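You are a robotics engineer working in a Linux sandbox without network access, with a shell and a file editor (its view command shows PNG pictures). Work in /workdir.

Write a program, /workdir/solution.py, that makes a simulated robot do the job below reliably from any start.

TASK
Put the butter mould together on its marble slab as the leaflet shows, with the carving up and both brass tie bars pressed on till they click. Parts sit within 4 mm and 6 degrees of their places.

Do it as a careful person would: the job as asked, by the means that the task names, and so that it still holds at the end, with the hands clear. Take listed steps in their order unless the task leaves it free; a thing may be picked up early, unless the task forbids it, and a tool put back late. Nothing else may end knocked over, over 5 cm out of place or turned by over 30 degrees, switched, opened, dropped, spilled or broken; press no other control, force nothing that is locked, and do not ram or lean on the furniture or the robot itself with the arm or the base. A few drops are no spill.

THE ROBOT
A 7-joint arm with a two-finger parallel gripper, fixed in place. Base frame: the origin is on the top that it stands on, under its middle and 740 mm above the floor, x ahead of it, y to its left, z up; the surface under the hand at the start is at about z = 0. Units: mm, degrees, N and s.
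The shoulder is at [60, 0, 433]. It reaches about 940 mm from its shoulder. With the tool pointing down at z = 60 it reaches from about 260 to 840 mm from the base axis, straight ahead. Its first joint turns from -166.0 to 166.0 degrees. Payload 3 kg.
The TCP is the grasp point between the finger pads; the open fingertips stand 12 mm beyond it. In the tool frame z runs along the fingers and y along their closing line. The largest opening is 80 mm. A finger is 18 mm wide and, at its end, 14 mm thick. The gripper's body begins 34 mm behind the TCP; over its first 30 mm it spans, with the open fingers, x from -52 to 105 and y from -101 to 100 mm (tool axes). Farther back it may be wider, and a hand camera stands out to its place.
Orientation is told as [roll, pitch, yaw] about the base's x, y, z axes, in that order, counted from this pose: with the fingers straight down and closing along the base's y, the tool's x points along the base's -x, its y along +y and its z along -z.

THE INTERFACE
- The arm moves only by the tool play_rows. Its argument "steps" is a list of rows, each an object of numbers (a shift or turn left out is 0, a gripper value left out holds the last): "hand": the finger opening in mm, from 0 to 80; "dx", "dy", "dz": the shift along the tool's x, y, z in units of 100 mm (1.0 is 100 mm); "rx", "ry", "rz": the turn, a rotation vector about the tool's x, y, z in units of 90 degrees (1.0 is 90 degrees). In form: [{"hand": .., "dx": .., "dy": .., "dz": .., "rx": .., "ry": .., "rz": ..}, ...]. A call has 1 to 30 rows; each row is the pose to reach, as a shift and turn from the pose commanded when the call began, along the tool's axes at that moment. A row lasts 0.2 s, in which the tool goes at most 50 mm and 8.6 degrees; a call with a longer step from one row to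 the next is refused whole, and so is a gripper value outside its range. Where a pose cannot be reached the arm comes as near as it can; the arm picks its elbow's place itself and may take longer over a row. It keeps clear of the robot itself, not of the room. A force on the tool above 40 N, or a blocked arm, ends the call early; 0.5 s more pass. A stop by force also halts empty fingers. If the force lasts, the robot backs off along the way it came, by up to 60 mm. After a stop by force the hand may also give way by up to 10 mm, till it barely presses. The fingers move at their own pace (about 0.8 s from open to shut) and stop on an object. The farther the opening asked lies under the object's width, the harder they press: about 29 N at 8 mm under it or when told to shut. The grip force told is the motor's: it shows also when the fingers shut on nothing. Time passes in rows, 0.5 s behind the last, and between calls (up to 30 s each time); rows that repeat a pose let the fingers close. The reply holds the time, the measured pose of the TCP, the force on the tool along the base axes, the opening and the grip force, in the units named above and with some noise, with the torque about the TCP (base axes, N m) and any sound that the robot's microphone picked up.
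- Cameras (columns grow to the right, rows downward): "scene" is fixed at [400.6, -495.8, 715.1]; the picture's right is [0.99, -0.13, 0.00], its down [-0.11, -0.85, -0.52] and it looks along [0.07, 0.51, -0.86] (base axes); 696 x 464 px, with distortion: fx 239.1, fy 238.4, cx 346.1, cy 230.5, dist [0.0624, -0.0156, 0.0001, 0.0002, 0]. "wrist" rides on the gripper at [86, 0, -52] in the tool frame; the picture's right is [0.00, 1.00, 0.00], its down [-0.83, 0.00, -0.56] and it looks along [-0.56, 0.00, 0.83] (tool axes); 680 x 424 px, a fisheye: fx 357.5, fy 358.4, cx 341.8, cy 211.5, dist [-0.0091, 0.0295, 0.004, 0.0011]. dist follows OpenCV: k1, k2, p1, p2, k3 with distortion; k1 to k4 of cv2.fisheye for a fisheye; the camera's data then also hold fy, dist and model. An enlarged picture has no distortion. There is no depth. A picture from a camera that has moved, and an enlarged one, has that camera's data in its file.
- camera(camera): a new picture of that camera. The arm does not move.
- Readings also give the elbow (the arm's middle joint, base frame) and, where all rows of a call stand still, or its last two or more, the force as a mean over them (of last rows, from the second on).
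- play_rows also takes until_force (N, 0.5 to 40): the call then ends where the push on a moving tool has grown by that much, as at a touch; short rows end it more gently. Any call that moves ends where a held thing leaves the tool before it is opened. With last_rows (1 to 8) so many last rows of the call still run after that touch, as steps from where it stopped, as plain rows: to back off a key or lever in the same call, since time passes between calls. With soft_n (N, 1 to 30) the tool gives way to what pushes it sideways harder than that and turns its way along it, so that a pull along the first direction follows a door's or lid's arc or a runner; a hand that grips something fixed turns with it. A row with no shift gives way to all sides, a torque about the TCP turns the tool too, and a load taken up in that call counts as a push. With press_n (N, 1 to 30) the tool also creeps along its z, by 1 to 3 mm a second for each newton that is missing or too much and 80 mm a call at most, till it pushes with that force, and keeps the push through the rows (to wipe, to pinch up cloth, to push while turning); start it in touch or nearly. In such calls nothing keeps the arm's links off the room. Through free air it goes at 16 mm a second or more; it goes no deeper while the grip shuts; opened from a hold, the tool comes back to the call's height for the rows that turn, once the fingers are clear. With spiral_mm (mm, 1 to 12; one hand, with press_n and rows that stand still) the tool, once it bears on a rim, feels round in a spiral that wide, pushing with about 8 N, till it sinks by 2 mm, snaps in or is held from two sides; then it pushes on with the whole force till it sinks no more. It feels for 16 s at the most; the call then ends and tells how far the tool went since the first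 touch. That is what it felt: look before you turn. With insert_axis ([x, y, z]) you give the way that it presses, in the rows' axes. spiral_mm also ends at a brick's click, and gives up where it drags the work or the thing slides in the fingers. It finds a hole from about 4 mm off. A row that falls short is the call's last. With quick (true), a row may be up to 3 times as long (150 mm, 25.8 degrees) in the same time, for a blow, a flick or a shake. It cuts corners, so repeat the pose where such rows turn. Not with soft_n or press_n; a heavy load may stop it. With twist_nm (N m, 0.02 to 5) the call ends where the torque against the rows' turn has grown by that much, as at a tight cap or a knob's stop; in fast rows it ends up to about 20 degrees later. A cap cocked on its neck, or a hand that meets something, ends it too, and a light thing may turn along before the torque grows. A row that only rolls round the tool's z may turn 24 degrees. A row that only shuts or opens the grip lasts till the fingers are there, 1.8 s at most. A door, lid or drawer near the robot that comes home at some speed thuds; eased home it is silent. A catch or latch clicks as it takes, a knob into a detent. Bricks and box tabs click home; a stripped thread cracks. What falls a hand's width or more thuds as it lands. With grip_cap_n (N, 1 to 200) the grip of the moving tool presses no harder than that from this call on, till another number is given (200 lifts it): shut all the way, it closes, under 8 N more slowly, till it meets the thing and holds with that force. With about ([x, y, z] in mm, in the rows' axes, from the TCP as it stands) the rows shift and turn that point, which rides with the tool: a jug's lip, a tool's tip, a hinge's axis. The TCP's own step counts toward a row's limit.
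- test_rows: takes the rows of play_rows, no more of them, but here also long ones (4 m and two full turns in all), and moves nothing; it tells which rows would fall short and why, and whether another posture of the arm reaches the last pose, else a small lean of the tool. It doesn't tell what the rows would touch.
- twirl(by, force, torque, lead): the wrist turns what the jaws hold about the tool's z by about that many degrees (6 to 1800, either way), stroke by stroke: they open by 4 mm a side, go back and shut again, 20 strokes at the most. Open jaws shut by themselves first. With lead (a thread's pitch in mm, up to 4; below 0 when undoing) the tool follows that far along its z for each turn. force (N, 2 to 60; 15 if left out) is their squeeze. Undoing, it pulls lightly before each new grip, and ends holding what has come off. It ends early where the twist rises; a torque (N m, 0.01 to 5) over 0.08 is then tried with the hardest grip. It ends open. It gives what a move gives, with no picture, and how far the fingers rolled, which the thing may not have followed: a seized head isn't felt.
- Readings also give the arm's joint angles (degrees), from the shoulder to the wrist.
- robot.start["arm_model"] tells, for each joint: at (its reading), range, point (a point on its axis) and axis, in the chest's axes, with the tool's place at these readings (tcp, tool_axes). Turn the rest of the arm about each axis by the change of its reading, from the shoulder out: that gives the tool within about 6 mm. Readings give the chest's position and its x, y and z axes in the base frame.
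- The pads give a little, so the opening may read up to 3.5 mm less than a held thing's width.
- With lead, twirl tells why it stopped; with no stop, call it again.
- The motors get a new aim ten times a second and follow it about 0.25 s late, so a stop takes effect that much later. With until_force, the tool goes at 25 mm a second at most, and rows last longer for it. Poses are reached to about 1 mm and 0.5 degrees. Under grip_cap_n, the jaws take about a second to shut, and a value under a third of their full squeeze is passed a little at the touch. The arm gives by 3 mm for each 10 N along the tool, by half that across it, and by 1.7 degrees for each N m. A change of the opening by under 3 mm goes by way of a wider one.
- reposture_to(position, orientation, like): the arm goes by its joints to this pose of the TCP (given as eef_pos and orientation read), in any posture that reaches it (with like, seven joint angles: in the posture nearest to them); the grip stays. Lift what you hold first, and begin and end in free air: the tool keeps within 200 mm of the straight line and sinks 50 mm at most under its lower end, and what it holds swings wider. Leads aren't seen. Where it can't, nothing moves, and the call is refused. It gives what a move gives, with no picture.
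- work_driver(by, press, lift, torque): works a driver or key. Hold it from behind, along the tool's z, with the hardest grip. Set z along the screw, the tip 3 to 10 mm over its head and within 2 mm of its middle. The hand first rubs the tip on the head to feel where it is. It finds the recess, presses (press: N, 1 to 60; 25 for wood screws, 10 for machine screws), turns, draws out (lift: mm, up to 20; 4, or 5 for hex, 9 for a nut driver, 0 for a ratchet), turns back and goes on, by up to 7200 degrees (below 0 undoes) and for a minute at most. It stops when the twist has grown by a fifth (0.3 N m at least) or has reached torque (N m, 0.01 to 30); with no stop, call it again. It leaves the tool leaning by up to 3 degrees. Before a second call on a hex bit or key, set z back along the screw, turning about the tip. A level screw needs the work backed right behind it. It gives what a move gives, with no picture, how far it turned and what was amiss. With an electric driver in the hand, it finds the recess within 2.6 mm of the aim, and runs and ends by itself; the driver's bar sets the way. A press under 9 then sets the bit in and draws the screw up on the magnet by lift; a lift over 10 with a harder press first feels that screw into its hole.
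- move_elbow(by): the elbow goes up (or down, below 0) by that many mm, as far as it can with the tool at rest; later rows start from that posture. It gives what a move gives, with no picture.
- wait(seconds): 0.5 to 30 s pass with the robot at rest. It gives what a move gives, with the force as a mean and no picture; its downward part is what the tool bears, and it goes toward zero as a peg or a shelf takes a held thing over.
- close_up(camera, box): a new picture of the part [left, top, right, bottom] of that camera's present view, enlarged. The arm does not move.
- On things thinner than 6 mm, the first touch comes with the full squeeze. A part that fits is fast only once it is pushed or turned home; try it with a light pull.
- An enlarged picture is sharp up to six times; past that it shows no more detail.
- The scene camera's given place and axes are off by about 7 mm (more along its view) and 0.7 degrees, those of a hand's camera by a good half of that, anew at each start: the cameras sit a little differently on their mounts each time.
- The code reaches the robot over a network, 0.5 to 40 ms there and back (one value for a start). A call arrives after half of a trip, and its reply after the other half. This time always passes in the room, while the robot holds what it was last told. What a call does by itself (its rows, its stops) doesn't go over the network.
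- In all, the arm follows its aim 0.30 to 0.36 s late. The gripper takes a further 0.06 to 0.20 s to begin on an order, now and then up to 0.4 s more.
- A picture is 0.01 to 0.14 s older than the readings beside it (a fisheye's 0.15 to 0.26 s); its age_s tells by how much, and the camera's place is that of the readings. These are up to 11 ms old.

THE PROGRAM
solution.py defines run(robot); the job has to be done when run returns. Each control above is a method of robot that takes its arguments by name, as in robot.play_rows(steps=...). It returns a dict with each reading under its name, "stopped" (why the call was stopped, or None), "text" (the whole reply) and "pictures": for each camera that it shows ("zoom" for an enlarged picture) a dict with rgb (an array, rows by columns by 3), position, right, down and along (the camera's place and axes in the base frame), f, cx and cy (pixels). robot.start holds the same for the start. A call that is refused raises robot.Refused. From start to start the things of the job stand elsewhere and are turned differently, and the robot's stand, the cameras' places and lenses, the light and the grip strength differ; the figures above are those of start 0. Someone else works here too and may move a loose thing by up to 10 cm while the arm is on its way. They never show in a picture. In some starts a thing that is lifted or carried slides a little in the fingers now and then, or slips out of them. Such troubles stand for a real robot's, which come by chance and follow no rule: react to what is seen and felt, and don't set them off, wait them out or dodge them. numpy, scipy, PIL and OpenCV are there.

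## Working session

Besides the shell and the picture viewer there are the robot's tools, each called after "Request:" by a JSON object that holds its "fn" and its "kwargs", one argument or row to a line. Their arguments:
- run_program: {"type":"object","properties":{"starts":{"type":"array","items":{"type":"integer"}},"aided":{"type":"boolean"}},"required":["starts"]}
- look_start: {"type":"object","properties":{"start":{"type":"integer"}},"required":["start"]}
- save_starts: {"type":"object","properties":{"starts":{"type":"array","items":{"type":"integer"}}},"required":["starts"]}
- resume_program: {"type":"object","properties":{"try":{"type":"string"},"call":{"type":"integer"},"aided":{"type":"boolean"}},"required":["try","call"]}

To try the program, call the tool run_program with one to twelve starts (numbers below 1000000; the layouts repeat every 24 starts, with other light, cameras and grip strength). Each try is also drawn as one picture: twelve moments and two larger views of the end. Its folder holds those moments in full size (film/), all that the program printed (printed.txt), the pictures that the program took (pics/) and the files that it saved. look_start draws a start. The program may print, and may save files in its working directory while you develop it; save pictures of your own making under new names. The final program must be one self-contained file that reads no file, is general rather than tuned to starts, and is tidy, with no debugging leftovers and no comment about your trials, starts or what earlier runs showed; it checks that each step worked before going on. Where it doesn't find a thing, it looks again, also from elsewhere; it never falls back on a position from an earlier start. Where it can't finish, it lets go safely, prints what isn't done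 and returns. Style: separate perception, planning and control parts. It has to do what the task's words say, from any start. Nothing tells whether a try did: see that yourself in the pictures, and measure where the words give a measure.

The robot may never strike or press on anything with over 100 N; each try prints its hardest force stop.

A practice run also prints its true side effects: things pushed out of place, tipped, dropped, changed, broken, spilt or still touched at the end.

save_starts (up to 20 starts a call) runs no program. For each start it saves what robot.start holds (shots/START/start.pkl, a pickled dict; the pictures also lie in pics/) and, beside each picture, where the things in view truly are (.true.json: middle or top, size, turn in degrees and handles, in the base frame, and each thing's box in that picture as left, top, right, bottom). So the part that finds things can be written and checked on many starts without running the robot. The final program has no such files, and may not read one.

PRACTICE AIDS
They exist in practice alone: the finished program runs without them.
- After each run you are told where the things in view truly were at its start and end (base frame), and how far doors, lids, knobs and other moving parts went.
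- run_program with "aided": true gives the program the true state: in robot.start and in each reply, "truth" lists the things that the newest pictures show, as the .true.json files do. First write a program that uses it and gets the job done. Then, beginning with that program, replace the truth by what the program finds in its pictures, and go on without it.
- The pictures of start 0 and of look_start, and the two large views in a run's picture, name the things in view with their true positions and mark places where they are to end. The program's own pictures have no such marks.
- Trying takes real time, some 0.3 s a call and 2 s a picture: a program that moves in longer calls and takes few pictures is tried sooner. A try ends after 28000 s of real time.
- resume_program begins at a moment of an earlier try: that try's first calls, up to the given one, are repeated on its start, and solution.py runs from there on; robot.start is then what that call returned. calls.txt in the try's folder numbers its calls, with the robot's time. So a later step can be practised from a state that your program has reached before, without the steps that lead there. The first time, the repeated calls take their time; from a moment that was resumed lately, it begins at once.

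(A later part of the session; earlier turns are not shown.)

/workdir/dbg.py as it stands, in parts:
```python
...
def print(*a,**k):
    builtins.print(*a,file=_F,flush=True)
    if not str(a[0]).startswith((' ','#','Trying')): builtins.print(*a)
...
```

```bash
cd /workdir && cat > solution.py <<'E'
def run(robot):
    print(robot.start["text"][:900])
E
sed -n 330,652p src/e_planning.py
```

```text
    def route(self, start, end):
        """The poses, one row apart, of the lowest clear way round the shoulder between two roomy poses; else None."""
        ends = [self.kinematics.polar(start), self.kinematics.polar(end)]
        for height, radius in itertools.product((0, 150, 200, 260, 340, 420, 500), (None, 440, 340, 540)):
            corners = np.repeat(ends, 2, axis=0)
            for corner in corners[1:3]:
                corner[1:3] = radius or corner[1], max(corner[2], height)
            poses = [pose for leg in zip(corners, corners[1:]) for pose in self.kinematics.arc(*leg)]
            if (all(self.is_airy(pose, start, end) for pose in poses[:-1])
                    and all(self.posture(pose) is not None for pose in poses[:-1])):
                return poses
        return None

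    def is_airy(self, pose, start, end):
        """Whether a pose of a route has room to spare; less will do near the route's ends."""
        travelled = min(np.linalg.norm((pose - other)[:3, 3]) for other in (start, end))
        floor = min(CRUISE - 5, self.lowest(start) + 0.5 * travelled - 5)
        return self.lowest(pose) > floor and self.fits(pose, min(15.0, 0.15 * travelled - 2))

    def viewpoint(self, target, distance, yaw, pitch):
        """A roomy pose that looks at the target about as asked, and past the load; None if there is none."""
        options = itertools.product((0, 25, -25, 50, -50, 90, -90, 180), (0, 15, -15, -30, 30), (0, 35, -35, 70, -70),
                                    (1.0, 1.3, 1.7), (38, -38) if self.load else (0,))
        for swerve, nod, spin, farther, aside in sorted(options, key=lambda way: np.abs(way) @ (0.5, 1, 0.2, 60, 0)):
            pose = camera_pose(target, distance * farther, yaw + swerve, pitch + nod, spin, aside)
            bearing, radius = self.kinematics.polar(pose)[:2]
            if (radius > 230 and abs(bearing - self.kinematics.bearing(target)) < 60 and abs(bearing) < 135
                    and lean_of(pose) < 46 and self.lowest(pose) > CRUISE + 15 and self.fits(pose, 25)
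                    and not any(block.hides((pose @ CAMERA)[:3, 3], target[None], 0)[0] for block in ROBOT_FOOT)
                    and self.roomy_posture(pose) is not None):
                return pose
        return None


class Planner:
    """Chooses grasps, seats and places for the parts."""

    def __init__(self, kinematics, scene):
        self.kinematics = kinematics
        self.scene = scene
        self.shunned = []       # poses of the tool that it was kept from reaching

    def clearance(self, opening, *without, load=()):
        return Clearance(self.kinematics, self.scene.obstacles(*without), opening, load)

    def is_shunned(self, pose):
        return any(is_near(pose, other, 20, 12) for other in self.shunned)

    # ---- grasps

    def upright_grasps(self, part):
        """All ways of holding an upright part from above, the plainest first."""
        handling, grasps = HANDLING[part.shape], []
        far = np.linalg.norm((part.pose[:3, 3] - self.kinematics.shoulder)[:2]) > 700
        for height, offset, yaw, pitch, roll in itertools.product(
                handling.heights, handling.offsets, handling.yaws, PITCHES, handling.rolls if far else (0,)):
            rise = 9 * abs(np.sin(np.radians(pitch))) * (height < 2 * FINGERTIP)
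            centre = turn(z=yaw) @ shift(-offset, 0, height + rise)
            grip = centre @ turn(y=pitch) @ TOOL_DOWN
            awkwardness = (abs(offset - handling.offsets[0]) / 3 + abs(pitch) + 3 * abs(roll)
                           + height - handling.heights[0] + self.kinematics.wrist_turn(part.pose @ grip) / 60)
            grasps.append(Grasp(part, centre @ turn(x=roll) @ turn(y=pitch) @ TOOL_DOWN, grip, awkwardness))
        return sorted(grasps, key=lambda grasp: grasp.awkwardness) if part.attitude() == UPRIGHT else []

    def turning_grasps(self, part, goal):
        """All ways of holding a part so that it can be put down in the attitude `goal`, or a better one."""
        shape, grasps = part.shape, []
        floor = max(lowest(part.blocks()), 0) + 2
        rests = [rest for rest in RESTS[shape] + [present_rest(part)] if attitude(shape, rest) <= goal]
        for pinch in (pinch for pinch in pinches(shape) if abs((part.pose @ pinch)[2, 1]) < 0.6):
            upward = unit((part.pose @ pinch)[2, :3] * (1, 0, 1))
            lever = np.linalg.norm((inverse(shape.middle()) @ pinch)[:3, 3])
            for angle, flip in itertools.product(range(0, 360, 5), (0, 180)):
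                heading = turn(y=angle) @ turn(z=flip)
                tool = part.pose @ pinch @ heading
                if lean_of(tool) > STEEPEST:
                    continue
                tips = moved(finger_blocks(width_at(shape, pinch) + 12)[::3], tool)
                grip = pinch @ shift(*max(floor - lowest(tips), 0) * upward) @ heading
                rest = first(rest for rest in rests
                             if lean_of(rest @ grip) <= STEEPEST and headroom(shape, rest, grip) > 0.5)
                if rest is not None and self.holds_well(shape, grip):
                    leans = lean_of(tool) + self.kinematics.side_lean(tool) / 2
                    cramped = 3 * max(8 - headroom(shape, rest, grip), 0) + 1.5 * max(lean_of(rest @ grip) - 45, 0)
                    grasps.append(Grasp(part, grip, grip, 200 * attitude(shape, rest) + leans + cramped + lever / 3))
        return sorted(grasps, key=lambda grasp: grasp.awkwardness)

    @staticmethod
    def holds_well(shape, grip):
        """Whether enough of the finger pads lies on the part, and the hand's body keeps clear of it."""
        pad = transform(grip, [(x, 0, z) for x in (-7, 0, 7) for z in (11, 7, 3, -1)])
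        covered = np.min([block.distance(pad) for block in shape.blocks], axis=0) < 0
        return covered.sum() >= 4 and separation(moved(HAND_BODY, grip), shape.blocks) > 3

    def can_pick(self, grasp, margin=3.0):
        pick = grasp.pick()
        path = [pick, pick @ shift(z=-HOVER / 2), grasp.hover(), shift(z=HOVER) @ pick]
        clearance = self.clearance(grasp.opening(), grasp.part)
        return (not self.is_shunned(pick) and clearance.can_pass(path, margin)
                and all(clearance.way_out(pose) for pose in path[2:]))

    def onward_grasps(self, part, limit=None):
        """The grasps for putting an upright part in, at most `limit` of them, or for righting a fallen one."""
        if part.attitude() == UPRIGHT:
            return self.upright_grasps(part)[:limit]
        return self.turning_grasps(part, part.attitude() - 1)

    def advances(self, grasp):
        """Whether one of those grasps can be made, and an upright part be put in with it."""
        part = grasp.part
        return self.can_pick(grasp) and (part.attitude() != UPRIGHT or self.seat_for(part, grasp.grip) is not None)

    def grasp_to_advance(self, part):
        return first(filter(self.advances, self.onward_grasps(part)))

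    def leads_on(self, part, pose, grasps):
        """Whether one of the grasps would advance the part if it lay at this pose."""
        with supposing(part, pose=pose):
            return any(map(self.advances, grasps))

    def any_grasp(self, part):
        for margin in (3.0, 1.0):
            grasps = self.upright_grasps(part) + self.turning_grasps(part, LYING)
            grasp = first(grasp for grasp in grasps if self.can_pick(grasp, margin))
            if grasp is not None:
                return grasp
        return None

    # ---- seats and places

    def can_set(self, part, grip, place, entry):
        """Whether a part held so can be lowered to a place, and the hand be drawn away again."""
        path = [shift(z=height) @ place @ grip for height in np.linspace(0, max(entry + GATE, 30), 3)]
        clearance = self.clearance(width_at(part.shape, grip) + RELEASE, part)
        laden = self.clearance(width_at(part.shape, grip), part, load=moved(part.shape.blocks, inverse(grip)))
        return not self.is_shunned(path[0]) and clearance.can_pass(path, 0.5) and laden.way_out(path[-1]) is not None

    def can_put_down(self, part, grip, place):
        """The same for a place on the table, which the hand leaves backward."""
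        with supposing(part, pose=place):
            return self.can_pick(Grasp(part, grip, grip, 0)) and self.can_set(part, grip, place, HOVER)

    def free_seats(self, shape):
        return [seat for seat in HANDLING[shape].seats if self.scene.is_free(seat, shape)]

    def seat_for(self, part, grip):
        """A free seat, the nearer first, that the part can be put into with this grip; None if there is none."""
        slab = self.scene.slab.pose
        seats = sorted(self.free_seats(part.shape), key=lambda seat: (
            round(np.linalg.norm((slab @ seat)[:2, 3])), self.kinematics.wrist_turn(slab @ seat @ grip)))
        return first(seat for seat in seats
                     if lean_of(grip) < 46 and self.can_set(part, grip, slab @ seat, HANDLING[part.shape].entry))

    def seat_under(self, part):
        """The free seat into which a loose part has fallen; None if there is none."""
        for seat in self.free_seats(part.shape):
            offset = inverse(self.scene.slab.pose @ seat) @ part.pose
            if is_near(shift(z=offset[2, 3]), offset, 5, 10) and offset[2, 3] < HANDLING[part.shape].entry - 3:
                return seat
        return None

    def places(self, part, grip, rest, away_from):
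        """Free, roomy places on the table where a held part can be put down on one of its rests, the nearest first."""
        obstacles, now = self.scene.obstacles(part) + ROBOT_FOOT, self.kinematics.twist(part.pose @ grip)
        spots = itertools.starmap(self.kinematics.spot, itertools.product(range(-110, 111, 6), range(330, 700, 45)))
        if away_from is not None:
            least = np.clip(np.linalg.norm((part.middle() - away_from)[:2]) + 60, 260, 400)
            spots = [spot for spot in spots if np.linalg.norm(spot - away_from) > least]
        for spot in sorted(spots, key=lambda spot: np.linalg.norm(spot[:2] - part.pose[:2, 3])):
            if self.scene.table_margin(spot[None]) > 30:
                places = [flat_pose(*spot, yaw) @ rest for yaw in range(0, 360, 30)]
                for place in sorted(places, key=lambda place: abs(self.kinematics.twist(place @ grip) - now)):
                    blocks = moved(part.shape.blocks, place)
                    if (self.kinematics.side_lean(place @ grip) < 20 and separation(blocks, obstacles) > 45
                            and self.scene.table_margin(corners_of(blocks)) > 30
                            and self.can_put_down(part, grip, place)):
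                        yield place

    def parking(self, part, grip, away_from=None):
        """A place for a held part, if possible one from which it can go on toward its seat; None if there is none."""
        shape = part.shape
        rests = [rest for rest in RESTS[shape]
                 if lean_of(rest @ grip) < STEEPEST + 5 and headroom(shape, rest, grip) > -2]
        for rest in rests + [present_rest(part)]:
            rest, places = shift(z=max(0.5 - headroom(shape, rest, grip), 0)) @ rest, []
            with supposing(part, pose=settled(shape, shift(x=500) @ rest)):
                grasps = self.onward_grasps(part, limit=30)
            for place in itertools.islice(self.places(part, grip, rest, away_from), 60):
                places.append(place)
                if self.leads_on(part, settled(shape, place), grasps):
                    return place
            if places:
                return places[-1]
        return None

    # ---- parts that cannot be grasped where they are

    def fingertip_poses(self, points, yaws):
        """Poses of the tool with the edge of the shut fingertips at one of the points, the most upright first."""
        poses = [(abs(pitch) + np.linalg.norm(point - points[0]) / 4,
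                  flat_pose(*point, yaw) @ turn(y=pitch) @ TOOL_DOWN @ shift(9 * np.sign(pitch), 0, -FINGERTIP))
                 for point, pitch, yaw in itertools.product(points, PITCHES, yaws)]
        poses.sort(key=lambda entry: entry[0] + self.kinematics.wrist_turn(entry[1]) / 30)
        return (pose for _, pose in poses if self.kinematics.may_reach(pose) and not self.is_shunned(pose))

    def touches(self, part, spots):
        """The poses at which the shut fingertips can press on one of some spots of a part's top."""
        clearance, crowded = self.clearance(0, part), self.clearance(0)
        points = transform(part.pose @ top_face(part.shape, part.pose)[0], [(x, y, 0) for x, y in spots])
        for touch in self.fingertip_poses(points, yaw_of(part.pose) + np.arange(0, 360, 15)):
            path = [shift(z=height) @ touch for height in (-3, 12, 40)]
            if crowded.fits(path[1], 0.5) and clearance.can_pass(path, 2.0) and crowded.way_out(path[-1]):
                yield touch

    def freedom(self, part, pose, obstacles):
        """How easy a part at this pose would be to grasp: its room, less for lying too far out or too far in."""
        blocks, middle = moved(part.shape.blocks, pose), (pose @ part.shape.middle())[:3, 3]
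        radius = np.linalg.norm((middle - self.kinematics.shoulder)[:2])
        overhead = min(block.distance(middle * (1, 1, 0) + 180 * UP) for block in obstacles)
        return (min(separation(blocks, obstacles), 45) + 0.3 * min(overhead, 170)
                - 0.4 * max(radius - 680, 300 - radius, 0) - max(30 - self.scene.table_margin(corners_of(blocks)), 0))

    def shifts(self, part):
        """The level shifts of a part that nothing is in the way of, each after the freedom that it gains."""
        obstacles, blocks = self.scene.obstacles(part) + ROBOT_FOOT, part.blocks()
        flat, _ = squared(part.shape, part.pose)
        flat = shift(z=-lowest(moved(part.shape.blocks, flat))) @ flat
        along = (flat @ top_face(part.shape, flat)[0])[:3, 0]
        now, squeeze = self.freedom(part, flat, obstacles), min(separation(blocks, obstacles), 0) - 2
        margin = min(self.scene.table_margin(corners_of(blocks)), 30) - 10
        for heading in np.arange(0, 360, 22.5):
            way = turn(z=heading)[:3, :3] @ along
            for distance in range(30, 181, 30):
                if any(separation(moved(blocks, shift(*(distance - short) * way)), obstacles) < squeeze
                       for short in (20, 10, 0)):
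                    break
                if self.scene.table_margin(corners_of(blocks) + distance * way) > margin:
                    yield self.freedom(part, shift(*distance * way) @ flat, obstacles) - now, distance * way

    def drag(self, part, step, touches):
        """Draws a part along by one of the touches on its top, if it is squat enough not to tip over; else None."""
        face, half = top_face(part.shape, part.pose)
        face, clearance = part.pose @ face, self.clearance(0, part)
        footing = (half / np.maximum(np.abs(unit(step) @ face[:3, :2]), 1e-3)).min()
        if footing < 0.9 * np.abs(part.shape.size @ inverse(part.pose)[:3, :3] @ face[:3, 2]) / 2:
            return None
        for touch in touches:
            end = shift(*step) @ touch
            if clearance.can_glide([shift(z=-3) @ touch, shift(z=-3) @ end, shift(z=40) @ end]):
                return Slide(part, inverse(part.pose) @ touch, step, True)
        return None

    def push(self, part, step):
        """Pushes a part along from behind, if it has a face square to the way; else None."""
        clearance, crowded, blocks, way = self.clearance(0, part), self.clearance(0), part.blocks(), unit(step)
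        if np.abs(way @ squared(part.shape, part.pose)[0][:3, :3]).max() < 0.99:
            return None
        behind = part.middle() - way * ((part.middle() - corners_of(blocks[:1])) @ way).max()
        heights = (max(part.middle()[2] - 5, 3), corners_of(blocks[:1])[:, 2].max() - 6)
        points = np.array([(*behind[:2], height) for height in heights])
        for pose in self.fingertip_poses(points, np.degrees(np.arctan2(way[1], way[0])) + np.arange(0, 360, 90)):
            starts = (shift(*-back * way) @ pose for back in range(3, 100, 3))
            start = first(pose for pose in starts if separation(moved(clearance.fingers, pose), blocks) > 4)
            if start is not None and crowded.can_pass([start, shift(z=40) @ start], 1.0):
                end = shift(*step) @ start
                if clearance.can_glide([start, end, shift(z=40) @ end]) and crowded.way_out(shift(z=40) @ start):
                    return Slide(part, inverse(part.pose) @ start, step, False)
        return None

    def slides(self, part, steps):
        """The drags and pushes that move a part by one of the steps."""
        half = top_face(part.shape, part.pose)[1]
        spots = [(x * half[0], y * half[1]) for x in (0, 0.4, -0.4, 0.72, -0.72) for y in (0, 0.5, -0.5)]
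        spots = [spot for spot in spots if (half - np.abs(spot)).min() > 4.9]
        touches = list(itertools.islice(self.touches(part, spots), 8)) if spots and not part.shape.knob else []
        return filter(None, (self.drag(part, step, touches) or self.push(part, step) for step in steps))

    def freeing_slide(self, part):
        """A short slide after which a part can be grasped, if possible into more room; None if there is none."""
        grasps = self.onward_grasps(part, limit=24)
        shifts = sorted(self.shifts(part), key=lambda entry: (entry[0] <= WORTH_A_SLIDE, np.linalg.norm(entry[1])))
        return first(slide for slide in self.slides(part, [step for gain, step in shifts if gain > -20])
                     if self.leads_on(part, shift(*0.85 * slide.step) @ part.pose, grasps))

    def any_slide(self, part):
        shifts = sorted(self.shifts(part), key=lambda entry: 0.06 * np.linalg.norm(entry[1]) - entry[0])
        return first(self.slides(part, [step for gain, step in shifts if gain > WORTH_A_SLIDE]))

    def blocker(self, part, way):
        """The move of a neighbour that has to give way before `way` finds a move for the part; else None."""
        near = sorted((other for other in self.scene.loose() if other is not part),
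                      key=lambda other: np.linalg.norm(other.middle() - part.middle()))[:3]
        fast = set()
        for group in (group for size in (1, 2, 3) for group in itertools.combinations(near, size)):
            with supposing(self.scene, parts=[other for other in self.scene.parts if other not in group]):
                helps = fast.isdisjoint(group) and way(part) is not None
            if helps:
                move = first(map(self.any_grasp, group)) or first(map(self.any_slide, group))
                if move is not None:
                    return move
                fast.update(group)
        return None

    def next_move(self, parts):
        """A grasp or a slide, and the one of some parts that it gets nearer to its seat; None if there is none."""
        grasps = list(filter(None, map(self.grasp_to_advance, parts)))
        if grasps:
            grasp = min(grasps, key=lambda grasp: grasp.awkwardness)
            return grasp, grasp.part
        ways = (self.any_grasp, self.freeing_slide, self.any_slide)
        for way, directly, part in itertools.product(ways, (True, False), parts):
            move = way(part) if directly else self.blocker(part, way)
            if move is not None:
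                return move, part
        return None

    def survey_poses(self, twist):
        """Two arcs of high views over the whole table; a different `twist` looks from elsewhere."""
        arcs = ((380, 32, (-75, -25, 25, 75)), (470, 8, (88, 53, 18, -18, -53, -88)))
        for radius, pitch, bearings in arcs:
            for bearing in np.array(bearings) + twist:
                eye = self.kinematics.spot(bearing, radius) + 500 * UP
                yield shift(*eye) @ turn(z=bearing + 2 * twist) @ turn(y=pitch) @ TOOL_DOWN @ shift(*-CAMERA[:3, 3])
```

Request:
{"fn": "resume_program", "kwargs": {
  "try": "043_start174",
  "call": 359
}}

```text
start 174: the program ran to its end; ended at 562 s after 0 calls; force stops 0; side effects: bm press is still touched; picture: runs/045_start174/film.png
truly, at the start (base frame, mm): marble slab middle [347.0, -46.0, 43.0], turned -51.0 degrees; carved plate middle [371.0, -286.0, 8.0], turned -179.0 degrees; grooved side board middle [834.0, -289.0, 26.0], turned 145.0 degrees; dark end board middle [587.0, -270.0, 32.0], turned 158.0 degrees; grooved side board middle [790.0, -123.0, 26.0], turned -17.0 degrees; dark end board middle [547.0, -254.0, 32.0], turned 158.0 degrees; butter press middle [181.0, -265.0, 37.0], turned 148.0 degrees; brass tie bar middle [32.0, -175.0, 8.0], turned 164.0 degrees; brass tie bar middle [58.0, -345.0, 8.0], turned -133.0 degrees; board stand middle [613.0, -281.0, 9.0], turned 158.0 degrees
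truly, at the end (base frame, mm): marble slab middle [347.0, -46.0, 43.0], turned -51.0 degrees; carved plate middle [347.0, -45.0, 32.0], turned 129.0 degrees; grooved side board middle [316.0, -71.0, 50.0], turned -51.0 degrees; dark end board middle [384.0, -93.0, 50.0], turned 130.0 degrees; grooved side board middle [377.0, -21.0, 50.0], turned 129.0 degrees; dark end board middle [309.0, 0.0, 50.0], turned 129.0 degrees; butter press middle [347.0, -46.0, 143.0], turned 129.0 degrees; brass tie bar middle [300.0, 12.0, 84.0], turned -51.0 degrees; brass tie bar middle [394.0, -104.0, 84.0], turned -51.0 degrees; board stand middle [613.0, -281.0, 9.0], turned 158.0 degrees
t: 562.0
eef_pos: [347.0, -46.1, 167.8]
orientation: [0.2, 0.1, -51.0]
wrist_force: [0.6, 0.7, -0.4]
ft_torque: [-0.02, -0.02, -0.01]
opening: 31.0
gripper_force: 20.9
joint angles: [85.5, -2.0, -100.4, 173.9, -17.6, 6.0, 53.7]
elbow: [139.3, -30.3, 747.3]
out of reach, approached as far as the arm can: row 2 (row 2: joint 4 at its end (1 is at the shoulder); short by 9.0 mm and 0.0 degrees)
joints allow a turn about the tool's z of: [60.0, 0.0]
chest position: [-0.0, -0.1, 433.1]
chest axes: [[1.0, 0.0, 0.0], [0.0, 1.0, 0.0], [0.0, 0.0, 1.0]]
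```

Request:
{"fn": "resume_program", "kwargs": {
  "try": "043_start181",
  "call": 160
}}

```text
start 181: the program ran to its end; ended at 238 s after 0 calls; force stops 0; side effects: none; picture: runs/046_start181/film.png
truly, at the start (base frame, mm): marble slab middle [493.0, 222.0, 43.0], turned 131.0 degrees; carved plate middle [358.0, 100.0, 8.0], turned -115.0 degrees; grooved side board middle [736.0, 402.0, 32.0], turned 131.0 degrees; dark end board middle [660.0, 337.0, 32.0], turned -139.0 degrees; grooved side board middle [696.0, 368.0, 32.0], turned 131.0 degrees; dark end board middle [627.0, 308.0, 32.0], turned -139.0 degrees; butter press middle [420.0, -38.0, 37.0], turned 47.0 degrees; brass tie bar middle [251.0, -137.0, 8.0], turned -34.0 degrees; brass tie bar middle [352.0, -144.0, 8.0], turned -22.0 degrees
truly, at the end (base frame, mm): marble slab middle [493.0, 222.0, 43.0], turned 131.0 degrees; carved plate middle [493.0, 218.0, 37.0], turned -49.0 degrees; grooved side board middle [736.0, 402.0, 32.0], turned 131.0 degrees; dark end board middle [660.0, 337.0, 32.0], turned -139.0 degrees; grooved side board middle [696.0, 368.0, 32.0], turned 131.0 degrees; dark end board middle [627.0, 308.0, 32.0], turned -139.0 degrees; butter press middle [420.0, -38.0, 37.0], turned 47.0 degrees; brass tie bar middle [251.0, -137.0, 8.0], turned -34.0 degrees; brass tie bar middle [352.0, -144.0, 8.0], turned -22.0 degrees; board stand middle [681.0, 355.0, 9.0], turned -139.0 degrees; butter mould leaflet middle [668.0, -30.0, 133.0], turned -128.0 degrees
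taken
```

```bash
cd /workdir && cp final_v7.py solution.py && cat src/c_vision.py
```

```text
# ======================================================================================
# Perception: pictures, colours and edge matching
# ======================================================================================


class Lens:
    """What is learnt about one camera during the job: its mounting error and its colour cast."""

    def __init__(self):
        self.mount = np.zeros(6)
        self.table = np.log([84.0, 96.0, 82.0])

    def learn_table(self, views):
        logs = np.log(np.concatenate([view.rgb[::4, ::4].reshape(-1, 3) for view in views]) + 4)
        green = (logs[:, 0] < logs[:, 1] - 0.04) & (logs[:, 2] < logs[:, 1] + 0.02)
        if green.any():
            level = np.median(logs[green, 1])
            self.table = level + np.median(logs[green] - logs[green, 1:2], axis=0)


class View:
    """One picture with its camera."""

    def __init__(self, picture, lens, covers=()):
        self.lens = lens
        self.covers = list(covers)
        self.rgb = cv2.GaussianBlur(np.asarray(picture["rgb"], np.float32), (0, 0), 0.7)
        self.height, self.width = self.rgb.shape[:2]
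        self.focal = np.array([picture["f"], picture.get("fy", picture["f"])], float)
        self.centre = np.array([picture["cx"], picture["cy"]], float)
        self.fisheye = np.array(picture["dist"], float) if picture.get("model") == "fisheye" else None
        left, _, right = np.linalg.svd(np.column_stack([picture["right"], picture["down"], picture["along"]]))
        self.given = shift(*picture["position"])
        self.given[:3, :3] = left @ right

    def behind(self, blocks):
        """The same view with more things in the way."""
        view = copy.copy(self)
        view.covers = self.covers + list(blocks)
        return view

    def pose(self, mount=None):
        return self.given @ nudge(self.lens.mount if mount is None else mount)

    def eye(self):
        return self.pose()[:3, 3]

    def project(self, points, mount=None):
        local = transform(inverse(self.pose(mount)), points)
        depth = np.maximum(local[..., 2:], 1e-3)
        if self.fisheye is None:
            return self.centre + self.focal * local[..., :2] / depth
        radius = np.maximum(np.linalg.norm(local[..., :2], axis=-1, keepdims=True), 1e-6)
        angle = np.arctan2(radius, depth)
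        bent = angle * np.polyval(np.r_[self.fisheye[::-1], 1], angle * angle)
        return self.centre + self.focal * local[..., :2] * (bent / radius)

    def contains(self, pixels, border=2.0):
        return ((pixels >= border) & (pixels <= np.array([self.width, self.height]) - 1 - border)).all(axis=-1)

    def sees(self, points, blocks=(), margin=1.0):
        seen = self.contains(self.project(points))
        eye = self.eye()
        for block in itertools.chain(self.covers, blocks):
            seen &= ~block.hides(eye, points, margin)
        return seen

    def colours(self, pixels):
        """The colours at a two-dimensional array of pixel places."""
        return cv2.remap(self.rgb, pixels.astype(np.float32), None, cv2.INTER_LINEAR, borderMode=cv2.BORDER_REPLICATE)


def ramp(value, low, high):
    return np.clip((value - low) / (high - low), 0, 1)


def likeness(material, colours, lens):
    """How much (0 to 1) the colours look like a material, judged against the green of the table."""
    red, light, blue = np.moveaxis(np.log(colours + 4) - lens.table.astype(np.float32), -1, 0)
    red, blue = red - light, blue - light
    glare = ramp(np.maximum(colours[..., 0], colours[..., 1]), 235, 250)
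    if material == "table":
        return ramp(red, 0.11, 0.06) * ramp(blue, -0.2, -0.12) * (1 - glare)
    if material == "marble":
        return ramp(red, 0.04, 0.1) * ramp(red, 0.28, 0.22) * ramp(blue, 0.0, 0.06)
    if material == "paper":
        return ramp(red, 0.07, 0.11) * ramp(red, 0.28, 0.22) * ramp(blue, -0.08, -0.02) * ramp(light, -0.1, 0.2)
    if material == "brass":
        return ramp(red, 0.0, 0.1) * ramp(blue, -0.16, -0.26)
    if material == "dark wood":
        return ramp(red, 0.18, 0.26) * ramp(red + 2 * blue, 0.05, 0.35) * ramp(light, 0.25, -0.05)
    wood = np.maximum(ramp(red, 0.18, 0.26), glare * ramp(blue, 0.12, 0.05)) * ramp(blue, -0.3, -0.2)
    return wood * ramp(light, -0.1, 0.2) if material == "light wood" else wood


class EdgeProbe:
    """How strongly a picture changes along a line across each visible edge point of a part."""

    STEP = 0.5

    def __init__(self, view, shape, pose, reach, blocks=()):
        self.view = view
        eye = transform(inverse(pose), view.eye())
        lines = [self._edges(shape, eye, view.focal[0]), self._rods(shape, eye)]
        lines += [self._knob(*shape.knob, eye)] if shape.knob else []
        points, along, across, outline = (np.concatenate(part) for part in zip(*lines))
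        keep = view.sees(transform(pose, points), blocks)
        self.points, self.outline = points[keep], outline[keep]
        self.count = len(self.points)
        if not self.count:
            return

        self.pixels = view.project(transform(pose, self.points))
        tangent = unit(view.project(transform(pose, self.points + along[keep])) - self.pixels)
        outward = view.project(transform(pose, self.points + across[keep])) - self.pixels
        self.normals = tangent[:, ::-1] * (-1, 1)
        self.scale = (self.normals * outward).sum(axis=1)
        self.normals *= np.sign(self.scale)[:, None]
        self.scale = np.abs(self.scale)
        self._measure(shape.material, tangent, reach)

    @staticmethod
    def _edges(shape, eye, focal):
        """The edges that face the eye: points, directions, outward directions, and which are on the outline."""
        points, along, face, other = np.moveaxis(shape.edges, 1, 0)
        sight = unit(eye - points)
        facing = np.stack([(face * sight).sum(axis=1), (other * sight).sum(axis=1)])
        outline, drawn = facing.min(axis=0) <= 0, (face == other).all(axis=1)
        across = unit(np.cross(along, sight))
        across *= np.sign((across * (face + other)).sum(axis=1, keepdims=True) + 1e-9)
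        keep = (facing.max(axis=0) > 0) & (np.abs((along * sight).sum(axis=1)) < 0.95)
        keep &= ~((facing > 1 / shape.size[2]) & (facing < 0.06)).any(axis=0)
        keep &= ~drawn | (focal * facing[0] > 2.2 * np.linalg.norm(eye - points, axis=1))
        for block in shape.blocks:
            keep &= ~block.hides(eye, points, -0.2)
        rounded = shape.rounding * (np.where(outline[:, None], across, unit(face + other)) - face - other)
        return (points + rounded * ~drawn[:, None])[keep], along[keep], across[keep], outline[keep]

    @staticmethod
    def _rods(shape, eye):
        """The same for both flanks of the rods."""
        rods = shape.rods[np.abs(unit(eye - shape.rods[:, :3])[:, 2]) < 0.97]
        across = unit(np.cross(UP, eye - rods[:, :3]))
        rods, across = np.r_[rods, rods], np.r_[across, -across]
        return rods[:, :3] + rods[:, 3:] * across, np.tile(UP, (len(rods), 1)), across, np.ones(len(rods), bool)

    @staticmethod
    def _knob(height, radius, half_height, eye):
        """The same for the outline of a knob."""
        radii = np.array([radius, radius, half_height])
        sight = (eye - height * UP) / radii
        first = unit(np.cross(sight, (0.6, 0.8, 0)))
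        angles = np.linspace(0, 2 * np.pi, 48, endpoint=False)[:, None]
        ring = np.cos(angles) * first + np.sin(angles) * np.cross(unit(sight), first)
        rim = sight / (sight @ sight) + np.sqrt(1 - 1 / (sight @ sight)) * ring
        return height * UP + rim * radii, unit(np.cross(sight, ring) * radii), unit(rim / radii), np.ones(48, bool)

    def _measure(self, material, tangent, reach):
        """Edge strength (0 to 1) over the offsets, in pixels; the part's colour must lie just inside."""
        self.half = int(np.ceil((reach * self.scale.max() + 4) / self.STEP))
        self.offsets = np.arange(-self.half, self.half + 1) * self.STEP
        line = self.pixels[:, None] + self.offsets[:, None] * self.normals[:, None]
        colours = np.mean([self.view.colours(line + k * (self.scale[:, None] * tangent)[:, None])
                           for k in np.linspace(-0.8, 0.8, 5)], axis=0)
        change = ndimage.gaussian_filter1d(colours, 1.5, axis=1, order=1) / self.STEP
        grey = change.mean(axis=2, keepdims=True)
        self.change = np.linalg.norm(grey + 2.5 * (change - grey), axis=2) / np.sqrt(3)
        contrast = self.change / (20 + np.median(colours.mean(axis=2), axis=1, keepdims=True))
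        like = likeness(material, colours, self.view.lens)
        self.strength = contrast ** 2 / (contrast ** 2 + 0.02 ** 2) * (0.25 + 0.75 * np.roll(like, 5, axis=1))
        self.bounding = 1 - 0.4 * self.outline[:, None] * np.roll(like, -5, axis=1)
        self.strength *= self.view.contains(line)
        self.peaks = (self.change >= np.roll(self.change, 1, axis=1)) & (self.change > np.roll(self.change, -1, axis=1))
        self.peaks[:, :2] = self.peaks[:, -2:] = False

    def displacement(self, pose, mount=None):
        """How far, in pixels, each edge point lies along its line when the part has this pose."""
        return ((self.view.project(transform(pose, self.points), mount) - self.pixels) * self.normals).sum(axis=1)

    def votes(self, trials, slope, weights, slack):
        """For each trial step of the pose, the weighted sum of the edge strengths near where it puts the points."""
        width = int(2 * slack * np.median(self.scale) / self.STEP) | 1
        ridge = ndimage.maximum_filter1d(self.strength * self.peaks * self.bounding, width, axis=1)
        ridge = ndimage.uniform_filter1d(ridge, width, axis=1) * weights[:, None]
        return sum(line.take(np.rint(trials @ rate / self.STEP).astype(int) + self.half, mode="clip")
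                   for line, rate in zip(ridge, slope))

    def match(self, displacement, tolerance):
        """The offset and the strength of the best edge near each displacement."""
        spread = np.maximum(tolerance * self.scale, 1.0)[:, None]
        merit = self.peaks * self.strength * np.sqrt(self.change)
        merit = merit * np.exp(-0.5 * ((self.offsets - displacement[:, None]) / spread) ** 2)
        rows, best = np.arange(self.count), np.clip(merit.argmax(axis=1), 1, 2 * self.half - 1)
        before, here, after = (self.change[rows, best + k] for k in (-1, 0, 1))
        fraction = np.clip(0.5 * (before - after) / np.minimum(before - 2 * here + after, -1e-6), -1, 1)
        found = self.offsets[best] + fraction * self.STEP
        near = np.clip(1 - ((found - displacement) / (2 * spread[:, 0])) ** 2, 0, 1) ** 2
        return found, self.strength[rows, best] * self.peaks[rows, best] * near


def slopes(function, size):
    """The value of a function at zero and its derivatives there."""
    value = function(np.zeros(size))
    return value, np.stack([(function(0.01 * step) - value) / 0.01 for step in np.eye(size)], axis=-1)


@dataclass
class Fit:
    pose: np.ndarray
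    support: float = 0.0        # share of the visible edge points that found an edge in the pictures
    count: int = 0              # visible edge points
    doubt: float = np.inf       # how far the part's corners could be off, given the edges that were found
    merit: float = 0.0          # like `support`, but with the rare edges counting more


def make_probes(views, shape, pose, reach, blocks):
    members, probes = [(shape, np.eye(4))] + shape.members, []
    for index, (member, seat) in enumerate(members):
        others = [block for other, place in members[:index] + members[index + 1:]
                  for block in moved(other.blocks, pose @ place)]
        for view in views:
            probes.append(EdgeProbe(view, member, pose @ seat, reach, list(blocks) + others))
            probes[-1].points = transform(seat, probes[-1].points)
    return [probe for probe in probes if probe.count]


def levers(shape):
    """How far a part's ends move for one unit of each of three shifts and three turns."""
    return np.r_[1, 1, 1, np.full(3, np.radians(shape.size[0] / 2))]


def rarity(rates):
    """Weights that let the few edge points at a part's ends hold their own against the many along its sides."""
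    spread = sum(rate.T @ rate for rate in rates) + 4 * np.eye(rates[0].shape[1])
    return [np.einsum("ni,ij,nj->n", rate, np.linalg.inv(spread), rate) for rate in rates]


def search_pose(shape, pose, views, ranges, blocks=(), pivot=np.eye(4)):
    """The pose, within `ranges` (three shifts and three turns about `pivot`), whose edges get the most votes."""
    ranges = np.array(ranges, float)
    travel = ranges * levers(shape)
    probes = make_probes(views, shape, pose, np.linalg.norm(travel[:3]) + travel[3:].max(), blocks)
    if not probes:
        return pose
    step = max(0.8, (np.prod(2 * travel[travel > 0]) / 6000) ** (1 / np.count_nonzero(travel)))
    axes = [np.linspace(-r, r, 2 * int(np.ceil(t / step)) + 1) for r, t in zip(ranges, travel)]
    trials = np.stack(np.meshgrid(*axes), axis=-1).reshape(-1, 6).astype(np.float32)
    rates = [slopes(lambda twist: probe.displacement(nudged(pose, twist, pivot)), 6)[1] for probe in probes]
    weights = rarity([(rate / np.outer(probe.scale, levers(shape)))[:, travel > 0]
                      for probe, rate in zip(probes, rates)])
    votes = sum(probe.votes(trials, np.float32(rate), weight, 0.6 * step)
                for probe, rate, weight in zip(probes, rates, weights))
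    votes = votes * (1 - 0.03 * np.linalg.norm(trials / np.maximum(ranges, 1e-6), axis=1))
    return nudged(pose, trials[votes.argmax()], pivot)


def refine_pose(shape, pose, views, freedom, blocks=(), pivot=np.eye(4)):
    """Pulls the model's edges onto the pictures' edges; `freedom` is the expected error of each coordinate."""
    probes = make_probes(views, shape, pose, 4.0, blocks)
    if not probes:
        return Fit(pose)
    stiffness = np.diag(1 / np.maximum(np.array(freedom, float), 1e-3) ** 2)
    total = np.zeros(6)
    for tolerance in (1.5, 1.0, 0.7, 0.5, 0.4, 0.4):
        normal, pull, weights, rates = stiffness.copy(), -stiffness @ total, [], []
        for probe in probes:
            value, slope = slopes(lambda twist: probe.displacement(nudged(pose, twist, pivot)), 6)
            found, weight = probe.match(value, tolerance)
            weights.append(weight)
            rates.append(slope[:, :3] / probe.scale[:, None])
            weight = weight * np.where(probe.outline, 1.0, 0.5) / (1.0 + (0.7 * probe.scale) ** 2)
            normal += slope.T @ (slope * weight[:, None])
            pull += slope.T @ (weight * (found - value))
        twist = np.linalg.solve(normal, pull)
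        pose, total = nudged(pose, twist, pivot), total + twist
    doubt = np.sqrt(np.diag(np.linalg.inv(normal))) * levers(shape)
    weights = np.concatenate(weights)
    merit = np.average(weights, weights=np.concatenate(rarity(rates)))
    return Fit(pose, weights.mean(), len(weights), doubt.max(), merit)


def fit_lying(shape, pose, views, reach, blocks=()):
    """Locates a thing whose height and tilt are known."""
    swing = min(20.0, 0.7 * np.degrees(reach / (shape.size[0] / 2)))
    level = shape.middle() @ turn(*-rotation_vector(pose))
    pose = search_pose(shape, pose, views, (reach, reach, 0, 0, 0, swing), blocks, level)
    return refine_pose(shape, pose, views, (10, 10, 0, 0, 0, 10), blocks, level)


def calibrate_mount(slab_pose, views, blocks=()):
    """Finds the slab's pose, and the camera's mounting error, from views of the slab from several sides."""
    lens = views[0].lens
    stiffness = np.diag(1 / np.array([20, 20, 10, 4, 4, 8, 0.5, 0.5, 0.5]) ** 2)
    planar = [0, 1, 5]

    def displacement(probe, step):
        twist = np.zeros(6)
        twist[planar] = step[:3]
        return probe.displacement(slab_pose @ nudge(twist), lens.mount + step[3:])

    for tolerance in (2.0, 1.0, 0.6, 0.5, 0.5):
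        normal, pull = stiffness.copy(), -stiffness @ np.r_[0, 0, 0, lens.mount]
        weights = []
        for view in views:
            guess = slab_pose
            if tolerance > 0.9:
                guess = search_pose(SLAB, guess, [view], (7 * tolerance, 7 * tolerance, 0, 0, 0, 2), blocks)
                guess = refine_pose(SLAB, guess, [view], (5, 5, 8, 0, 0, 2), blocks).pose
            for probe in make_probes([view], SLAB, guess, 4.0, blocks):
                found, weight = probe.match(np.zeros(probe.count), min(tolerance, 1.0))
                weights.append(weight)
                weight = weight * np.where(probe.outline, 1.0, 0.3) / (1.0 + (0.7 * probe.scale) ** 2)
                value, slope = slopes(lambda step: displacement(probe, step), 9)
                normal += slope.T @ (slope * weight[:, None])
                pull += slope.T @ (weight * (found - value))
        step = np.linalg.solve(normal, pull)
        slab_pose = slab_pose @ flat_pose(step[0], step[1], 0, step[2])
        lens.mount = lens.mount + step[3:]
    weights = np.concatenate(weights)
    return Fit(slab_pose, float(weights.mean()), len(weights), 0.0)
```

```bash
cd /workdir && sed -n 60,200p dev.py; grep -c "at its end" runs/0[34]*/log.txt | grep -v ":0"; grep -l "not where it seemed" runs/*/log.txt runs/*/printed.txt; grep -h "scene:" runs/04*/log.txt | sed 's/.*mount//'
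```

```text
    for l,f in zip(L,fs[-len(L):]): l['file']=f[:-5]
    return L
def load_pic(f):
    p=json.load(open(f+'.json')); p['rgb']=np.array(Image.open(f+'.png').convert('RGB')); return p
def view_of(l):
    lens=Lens(); lens.mount=l['mount']; lens.table=l['table']
    return View(load_pic(l['file']),lens,moved(finger_blocks(l['opening']),l['tool'])+ROBOT_FOOT)
def scene_of(l):
    sc=Scene(); held=None
    for name,pose,seat,h in l['things']:
        sh=NAMES[name] if name in NAMES else [s for s in globals().values() if isinstance(s,Shape) and s.name==name][0]
        t=Thing(sh,pose.copy(),seat)
        if sh is SLAB: sc.slab=t
        elif sh is LEAFLET: sc.leaflet=t
        elif sh is STAND: sc.stand=t
        else: sc.parts.append(t)
        if h: held=t
    return sc,held
runs/030_start49/log.txt:12
runs/030_start70/log.txt:14
runs/038_start52/log.txt:1
runs/044_start181/log.txt
runs/043_start181/printed.txt
 [-1.1 -0.6 -6.1  0.1 -0.1  0.3]
 [-0.8  2.8 -3.7 -0.2  0.1 -0.4]
 [-1.9 -4.  -4.2  0.2  0.5 -0.1]
 [ 1.4 -0.2 -7.2  0.1 -0.3 -0.3]
 [-2.2 -0.8 -5.4  0.4 -0.6  0.4]
 [ 0.6 -0.3 -4.2  0.3  0.1  0.1]
 [ 2.4  1.4 -1.6  0.2 -0.1 -0.2]
 [-2.2  2.2 -0.7 -0.   0.4 -0.2]
 [-2.5 -2.9 -2.6 -0.3 -0.6  0.3]
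 [ 0.3  2.3  4.  -0.2  0.1  0.2]
 [ 1.5  0.2 -4.5  0.5 -0.4  0.4]
 [ 0.6  3.1 -2.5  0.1 -0.2 -0.1]
 [ 1.1 -2.7  2.8 -0.1  0.2 -0.4]
 [  0.6   1.7 -14.1   0.3   0.1   0.4]
 [-2.4  0.7 -8.2  0.1  0.2 -0.8]
```

```bash
cd /workdir && sed -n 1,260p src/d_scene.py
```

```text
# ======================================================================================
# Perception: finding things and keeping track of them
# ======================================================================================


class Chart:
    """Several pictures merged into level maps of the table, one for each material and height."""

    CELL = 3.0
    COARSE = 4

    def __init__(self, views, centre=(370, 0), reach=(630, 950)):
        self.views = views
        self.corner = np.array(centre[:2], float) - reach
        self.cells = [self.COARSE * int(2 * r / self.CELL / self.COARSE) for r in reach]
        lines = [low + self.CELL * (np.arange(0, n, self.COARSE) + (self.COARSE - 1) / 2)
                 for low, n in zip(self.corner, self.cells)]
        self.coarse = np.stack(np.meshgrid(*lines, [0.0]), axis=-1)[:, :, 0]
        self.lookups, self.spaces = {}, {}

    def samples(self, material, height):
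        """For each view, the likeness of each cell, and whether the cell is in sight."""
        if height not in self.lookups:
            points = self.coarse + height * UP
            self.lookups[height] = [(view.project(points).astype(np.float32), np.float32(view.sees(points, margin=3)))
                                    for view in self.views]
        found = [cv2.remap(likeness(material, view.rgb, view.lens), cv2.resize(pixels, self.cells), None,
                           cv2.INTER_LINEAR) for view, (pixels, _) in zip(self.views, self.lookups[height])]
        return np.array(found), np.array([cv2.resize(seen, self.cells) > 0.99 for _, seen in self.lookups[height]])

    def open_space(self, height):
        """Where some view sees through to the table."""
        if height not in self.spaces:
            found, seen = self.samples("table", height)
            self.spaces[height] = (found * seen).max(axis=0)
        return self.spaces[height]

    def layer(self, material, height):
        found, seen = self.samples(material, height)
        return (found * seen).sum(axis=0) / np.maximum(seen.sum(axis=0), 1) * (1 - self.open_space(height))

    def patch(self, yaw, radius, xs, ys):
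        """A soft mask of a rectangle that is turned by `yaw`."""
        line = np.arange(-radius, radius + 1) * self.CELL
        x, y = np.meshgrid(line, line)
        cos, sin = np.cos(np.radians(yaw)), np.sin(np.radians(yaw))
        mask = 1.0
        for value, (low, high) in ((cos * x + sin * y, xs), (cos * y - sin * x, ys)):
            mask = mask * ramp(np.minimum(value - low, high - value), -self.CELL / 2, self.CELL / 2)
        return mask.astype(np.float32)

    def peaks(self, layer, regions, yaws, allowed=1.0):
        """The poses, best first, at which the weighted means of a layer over some rectangles add up highest."""
        radius = int(max(np.hypot(np.abs(xs).max(), np.abs(ys).max()) for _, xs, ys in regions) / self.CELL) + 1
        best, best_yaw = np.full(layer.shape, -1.0, np.float32), np.zeros(layer.shape)
        size = [fft.next_fast_len(n + 2 * radius, real=True) for n in layer.shape]
        spectrum = fft.rfft2(layer.astype(np.float32), size)
        for yaw in yaws:
            patches = [(weight, self.patch(yaw, radius, xs, ys)) for weight, xs, ys in regions]
            kernel = sum(weight * patch / patch.sum() for weight, patch in patches)
            score = fft.irfft2(spectrum * fft.rfft2(kernel[::-1, ::-1], size), size)
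            score = score[radius:radius + layer.shape[0], radius:radius + layer.shape[1]]
            best_yaw[score > best] = yaw
            best = np.maximum(best, score)
        best = best * allowed
        rows, columns = np.nonzero((best == ndimage.maximum_filter(best, 9)) & (best > 0.15))
        order = np.argsort(-best[rows, columns])[:12]
        return [(float(best[row, column]),
                 flat_pose(*(self.corner + self.CELL * np.array([column, row])), 0, best_yaw[row, column]))
                for row, column in zip(rows[order], columns[order])]

    def footprints(self, layer, length, width):
        """Where a layer shows a free-standing rectangle of this size on the table."""
        x, y = length / 2, width / 2
        regions = [(1.0, (-x, x), (-y, y))]
        regions += [(-0.3, (-x, x), ys) for ys in ((y + 3, y + 12), (-y - 12, -y - 3))]
        regions += [(-0.2, xs, (-y, y)) for xs in ((x + 3, x + 12), (-x - 12, -x - 3))]
        table_near = ndimage.uniform_filter(self.open_space(0), int((length + 120) / self.CELL))
        return self.peaks(layer, regions, np.arange(0, 180, min(6.0, 600 / length)), ramp(table_near, 0.1, 0.25))

    def candidates(self, shape):
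        """Likely poses of a thing that stands on the table or in the board stand, best first."""
        length, width, height = shape.size
        if shape is SIDE:
            layer = self.layer("light wood", height + 2) * (1 - self.open_space(20))
        elif shape is END:
            layer = np.minimum(self.layer("dark wood", height + 2), self.layer("dark wood", 28))
        elif shape.material == "marble":
            materials = ["marble"] + ["any wood"] * bool(shape.members)
            layer = sum(self.layer(material, 20) for material in materials).clip(0, 1) * (1 - self.open_space(4))
        else:
            material = "light wood" if shape.material == "wood" else shape.material
            layer = self.layer(material, min(height, 14)) * (1 - self.open_space(4))
        return self.footprints(layer, length, width)

    def table(self):
        """A map of how far inside the table's edges each cell lies."""
        gaps = ndimage.distance_transform_edt(self.open_space(0) < 0.5) * self.CELL
        return ndimage.distance_transform_edt(ndimage.binary_fill_holes(gaps < 30)) * self.CELL - 30

    def outline(self):
        """A mask of the table's top, with all that stands on it."""
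        patches, _ = ndimage.label(self.open_space(0) > 0.5)
        top = np.uint8(patches == np.bincount(patches[patches > 0], minlength=2).argmax())
        return ndimage.minimum_filter(cv2.fillConvexPoly(top, cv2.convexHull(cv2.findNonZero(top)), 1), 9)

    def blobs(self, material):
        """Places where something of this material lies on the table, the plainest first."""
        layer = self.layer(material, 10) * (1 - self.open_space(4)) * self.outline()
        return [pose[:3, 3] for _, pose in self.peaks(layer, [(1.0, (-15, 15), (-15, 15))], [0])]

    def cells_at(self, points):
        """The rows and the columns of some points."""
        places = np.clip(np.rint((points[:, :2] - self.corner) / self.CELL), 0, np.array(self.cells) - 1).astype(int)
        return places[:, 1], places[:, 0]

    def leaflet(self):
        """The leaflet's pose, from its foot line."""
        layer = (1 - self.open_space(0)) * ramp(ndimage.maximum_filter(self.layer("paper", 0), 5), 0.1, 0.5)
        regions = [(1.0, (-205, 205), (2, 45)), (-0.6, (-205, 205), (-25, -2)),
                   (-0.2, (215, 250), (2, 30)), (-0.2, (-250, -215), (2, 30))]
        table_near = ramp(ndimage.uniform_filter(self.open_space(0), 60), 0.05, 0.15)
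        for score, pose in self.peaks(layer, regions, np.arange(0, 360, 3.0), table_near):
            if score > 0.5 and inverse(pose)[1, 3] < 0:
                return pose
        return None


@dataclass(eq=False)
class Thing:
    shape: Shape
    pose: np.ndarray
    seat: np.ndarray = None     # its pose in the slab's frame, once it is built in
    misses: int = 0             # how often it did not go into its seat

    def blocks(self):
        return moved(self.shape.blocks, self.pose)

    def middle(self):
        return (self.pose @ self.shape.middle())[:3, 3]

    def attitude(self):
        return attitude(self.shape, self.pose)


def nearest_views(views, point, count):
    seeing = [view for view in views if view.sees(point[None], margin=10)[0]]
    return sorted(seeing, key=lambda view: np.linalg.norm(view.eye() - point))[:count]


def mean_colours(view, pose, spots, spread):
    """The mean colour round each of some spots on a level face, and whether all of them are in sight."""
    around = np.array([(x, y, 0) for x in (-spread, 0, spread) for y in (-spread, 0, spread)])
    points = transform(pose, np.array(spots, float)[:, None] + around)
    return view.colours(view.project(points)).mean(axis=1), view.sees(points).all()


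def groove_evidence(pose, views):
    """Above zero if a side board's grooves are in the +y face of this pose, below zero if in the other."""
    evidence = 0.0
    for view, end in itertools.product(views, (-1, 1)):
        spots = [(end * x, side * 6.5, BOARD_HEIGHT) for side in (1, -1) for x in (GROOVE_X, GROOVE_X - 11)]
        colours, seen = mean_colours(view, pose, spots, 1.0)
        if seen:
            logs = np.log(colours + 4)
            closeness = 200 / np.linalg.norm(view.eye() - transform(pose, spots[0]))
            evidence += closeness ** 2 * (np.linalg.norm(logs[0] - logs[1]) - np.linalg.norm(logs[2] - logs[3]))
    return evidence


def knob_evidence(pose, views):
    """Near 1 if something wooden stands where the press has its knob, near 0 if some view sees past it."""
    spots = [(x, y, KNOB_HEIGHT + 6) for x, y in rectangle(8, 8)]
    samples = [mean_colours(view, pose, spots, 2.0) + (view.lens,) for view in views]
    return min((likeness("wood", colours, lens).mean() for colours, seen, lens in samples if seen), default=0.5)


def facing(views, pose, normal):
    """The views that look at a face of a part from its front."""
    return [view for view in views if unit(transform(inverse(pose), view.eye())) @ normal > 0.3]


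def carving_evidence(pose, views):
    """Above zero if the top of a plate at this pose shows the dark flower and ears of corn, below zero if not."""
    spots = [(x, y, PLATE_HEIGHT) for x, y in [(-33, 0), (0, 0), (33, 0)] + rectangle(66, 28)]
    samples = [mean_colours(view, pose, spots, 2.5) for view in facing(views, pose, UP)]
    shades = [np.log(colours.mean(axis=1) + 4) for colours, seen in samples if seen]
    return np.median([shade[3:].min() - shade[:3].max() for shade in shades]) - 0.06 if shades else 0.0


def hole_evidence(pose, views):
    """Above zero if the underside of a bar at this pose shows its two holes, dark or glinting; below zero if not."""
    strips = [[(middle + x, y, 0) for x in range(-6, 7)] for middle in (-POST_Y, POST_Y, -24, 24) for y in (-2, 0, 2)]
    points, contrasts = transform(pose, strips), []
    for view in facing(views, pose, -UP):
        if view.sees(points).all():
            shades = np.log(view.colours(view.project(points)).mean(axis=2) + 15)
            unevenness = shades.std(axis=1).reshape(2, -1).mean(axis=1)
            contrasts.append(unevenness[0] - unevenness[1])
    return np.mean(contrasts) - 0.055 if contrasts else 0.0


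MARKS = {PLATE: carving_evidence, BAR: hole_evidence}


def squared(shape, pose):
    """The pose after the least turn about a part's middle that makes one of its faces level, and that turn's angle."""
    middle = pose @ shape.middle()
    up = middle[:3, np.abs(middle[2, :3]).argmax()]
    lean = unit(np.cross(up * np.sign(up[2]), UP)) * np.degrees(np.arccos(min(abs(up[2]), 1)))
    return shift(*middle[:3, 3]) @ turn(*lean) @ shift(*-middle[:3, 3]) @ pose, np.linalg.norm(lean)


def settled(shape, pose):
    """A pose that is all but level, made quite level, and set on the surface that it all but touches."""
    level, lean = squared(shape, pose)
    drop = min(np.array([0, STAND_FLOOR, STAND.size[2], SLAB_TOP]) - lowest(moved(shape.blocks, level)), key=abs)
    return shape.righted(pose if lean > 4 else shift(z=drop * (abs(drop) < 3)) @ level)


class Scene:
    """What is known of the things on the table."""

    KIT = {PLATE: 1, SIDE: 2, END: 2, BAR: 2, PRESS: 1}     # in the order of the leaflet
    SUPPORT = 0.45

    def __init__(self):
        self.slab = self.leaflet = self.stand = self.chart = self.table = None
        self.explored = False
        self.slab_lost = False  # whether the slab was missed at its place, and has not been looked for since
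        self.parts = []
        self.leads = []         # the shapes of parts to look for, each with the place where it was last known

    def things(self):
        return [thing for thing in [self.slab, self.leaflet, self.stand] + self.parts if thing is not None]

    def obstacles(self, *without):
        return [block for thing in self.things() if thing not in without for block in thing.blocks()]

    def loose(self, shape=None):
        return [part for part in self.parts if part.seat is None and shape in (None, part.shape)]

    def missing(self, shape):
        return self.KIT[shape] - sum(part.shape is shape for part in self.parts)

    def next_shape(self):
        """What the leaflet asks for next; None when all is built in."""
        return next((shape for shape, count in self.KIT.items() if len(self.built(shape)) < count), None)

    def on_slab(self, part):
        return separation(part.blocks(), [OVER_SLAB.moved(self.slab.pose)]) < 0

    def remove(self, part):
        self.parts = [other for other in self.parts if other is not part]

    def forget(self, part):
        """Drops what is known of a part, and notes where to look for it."""
        if part in self.parts:
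```

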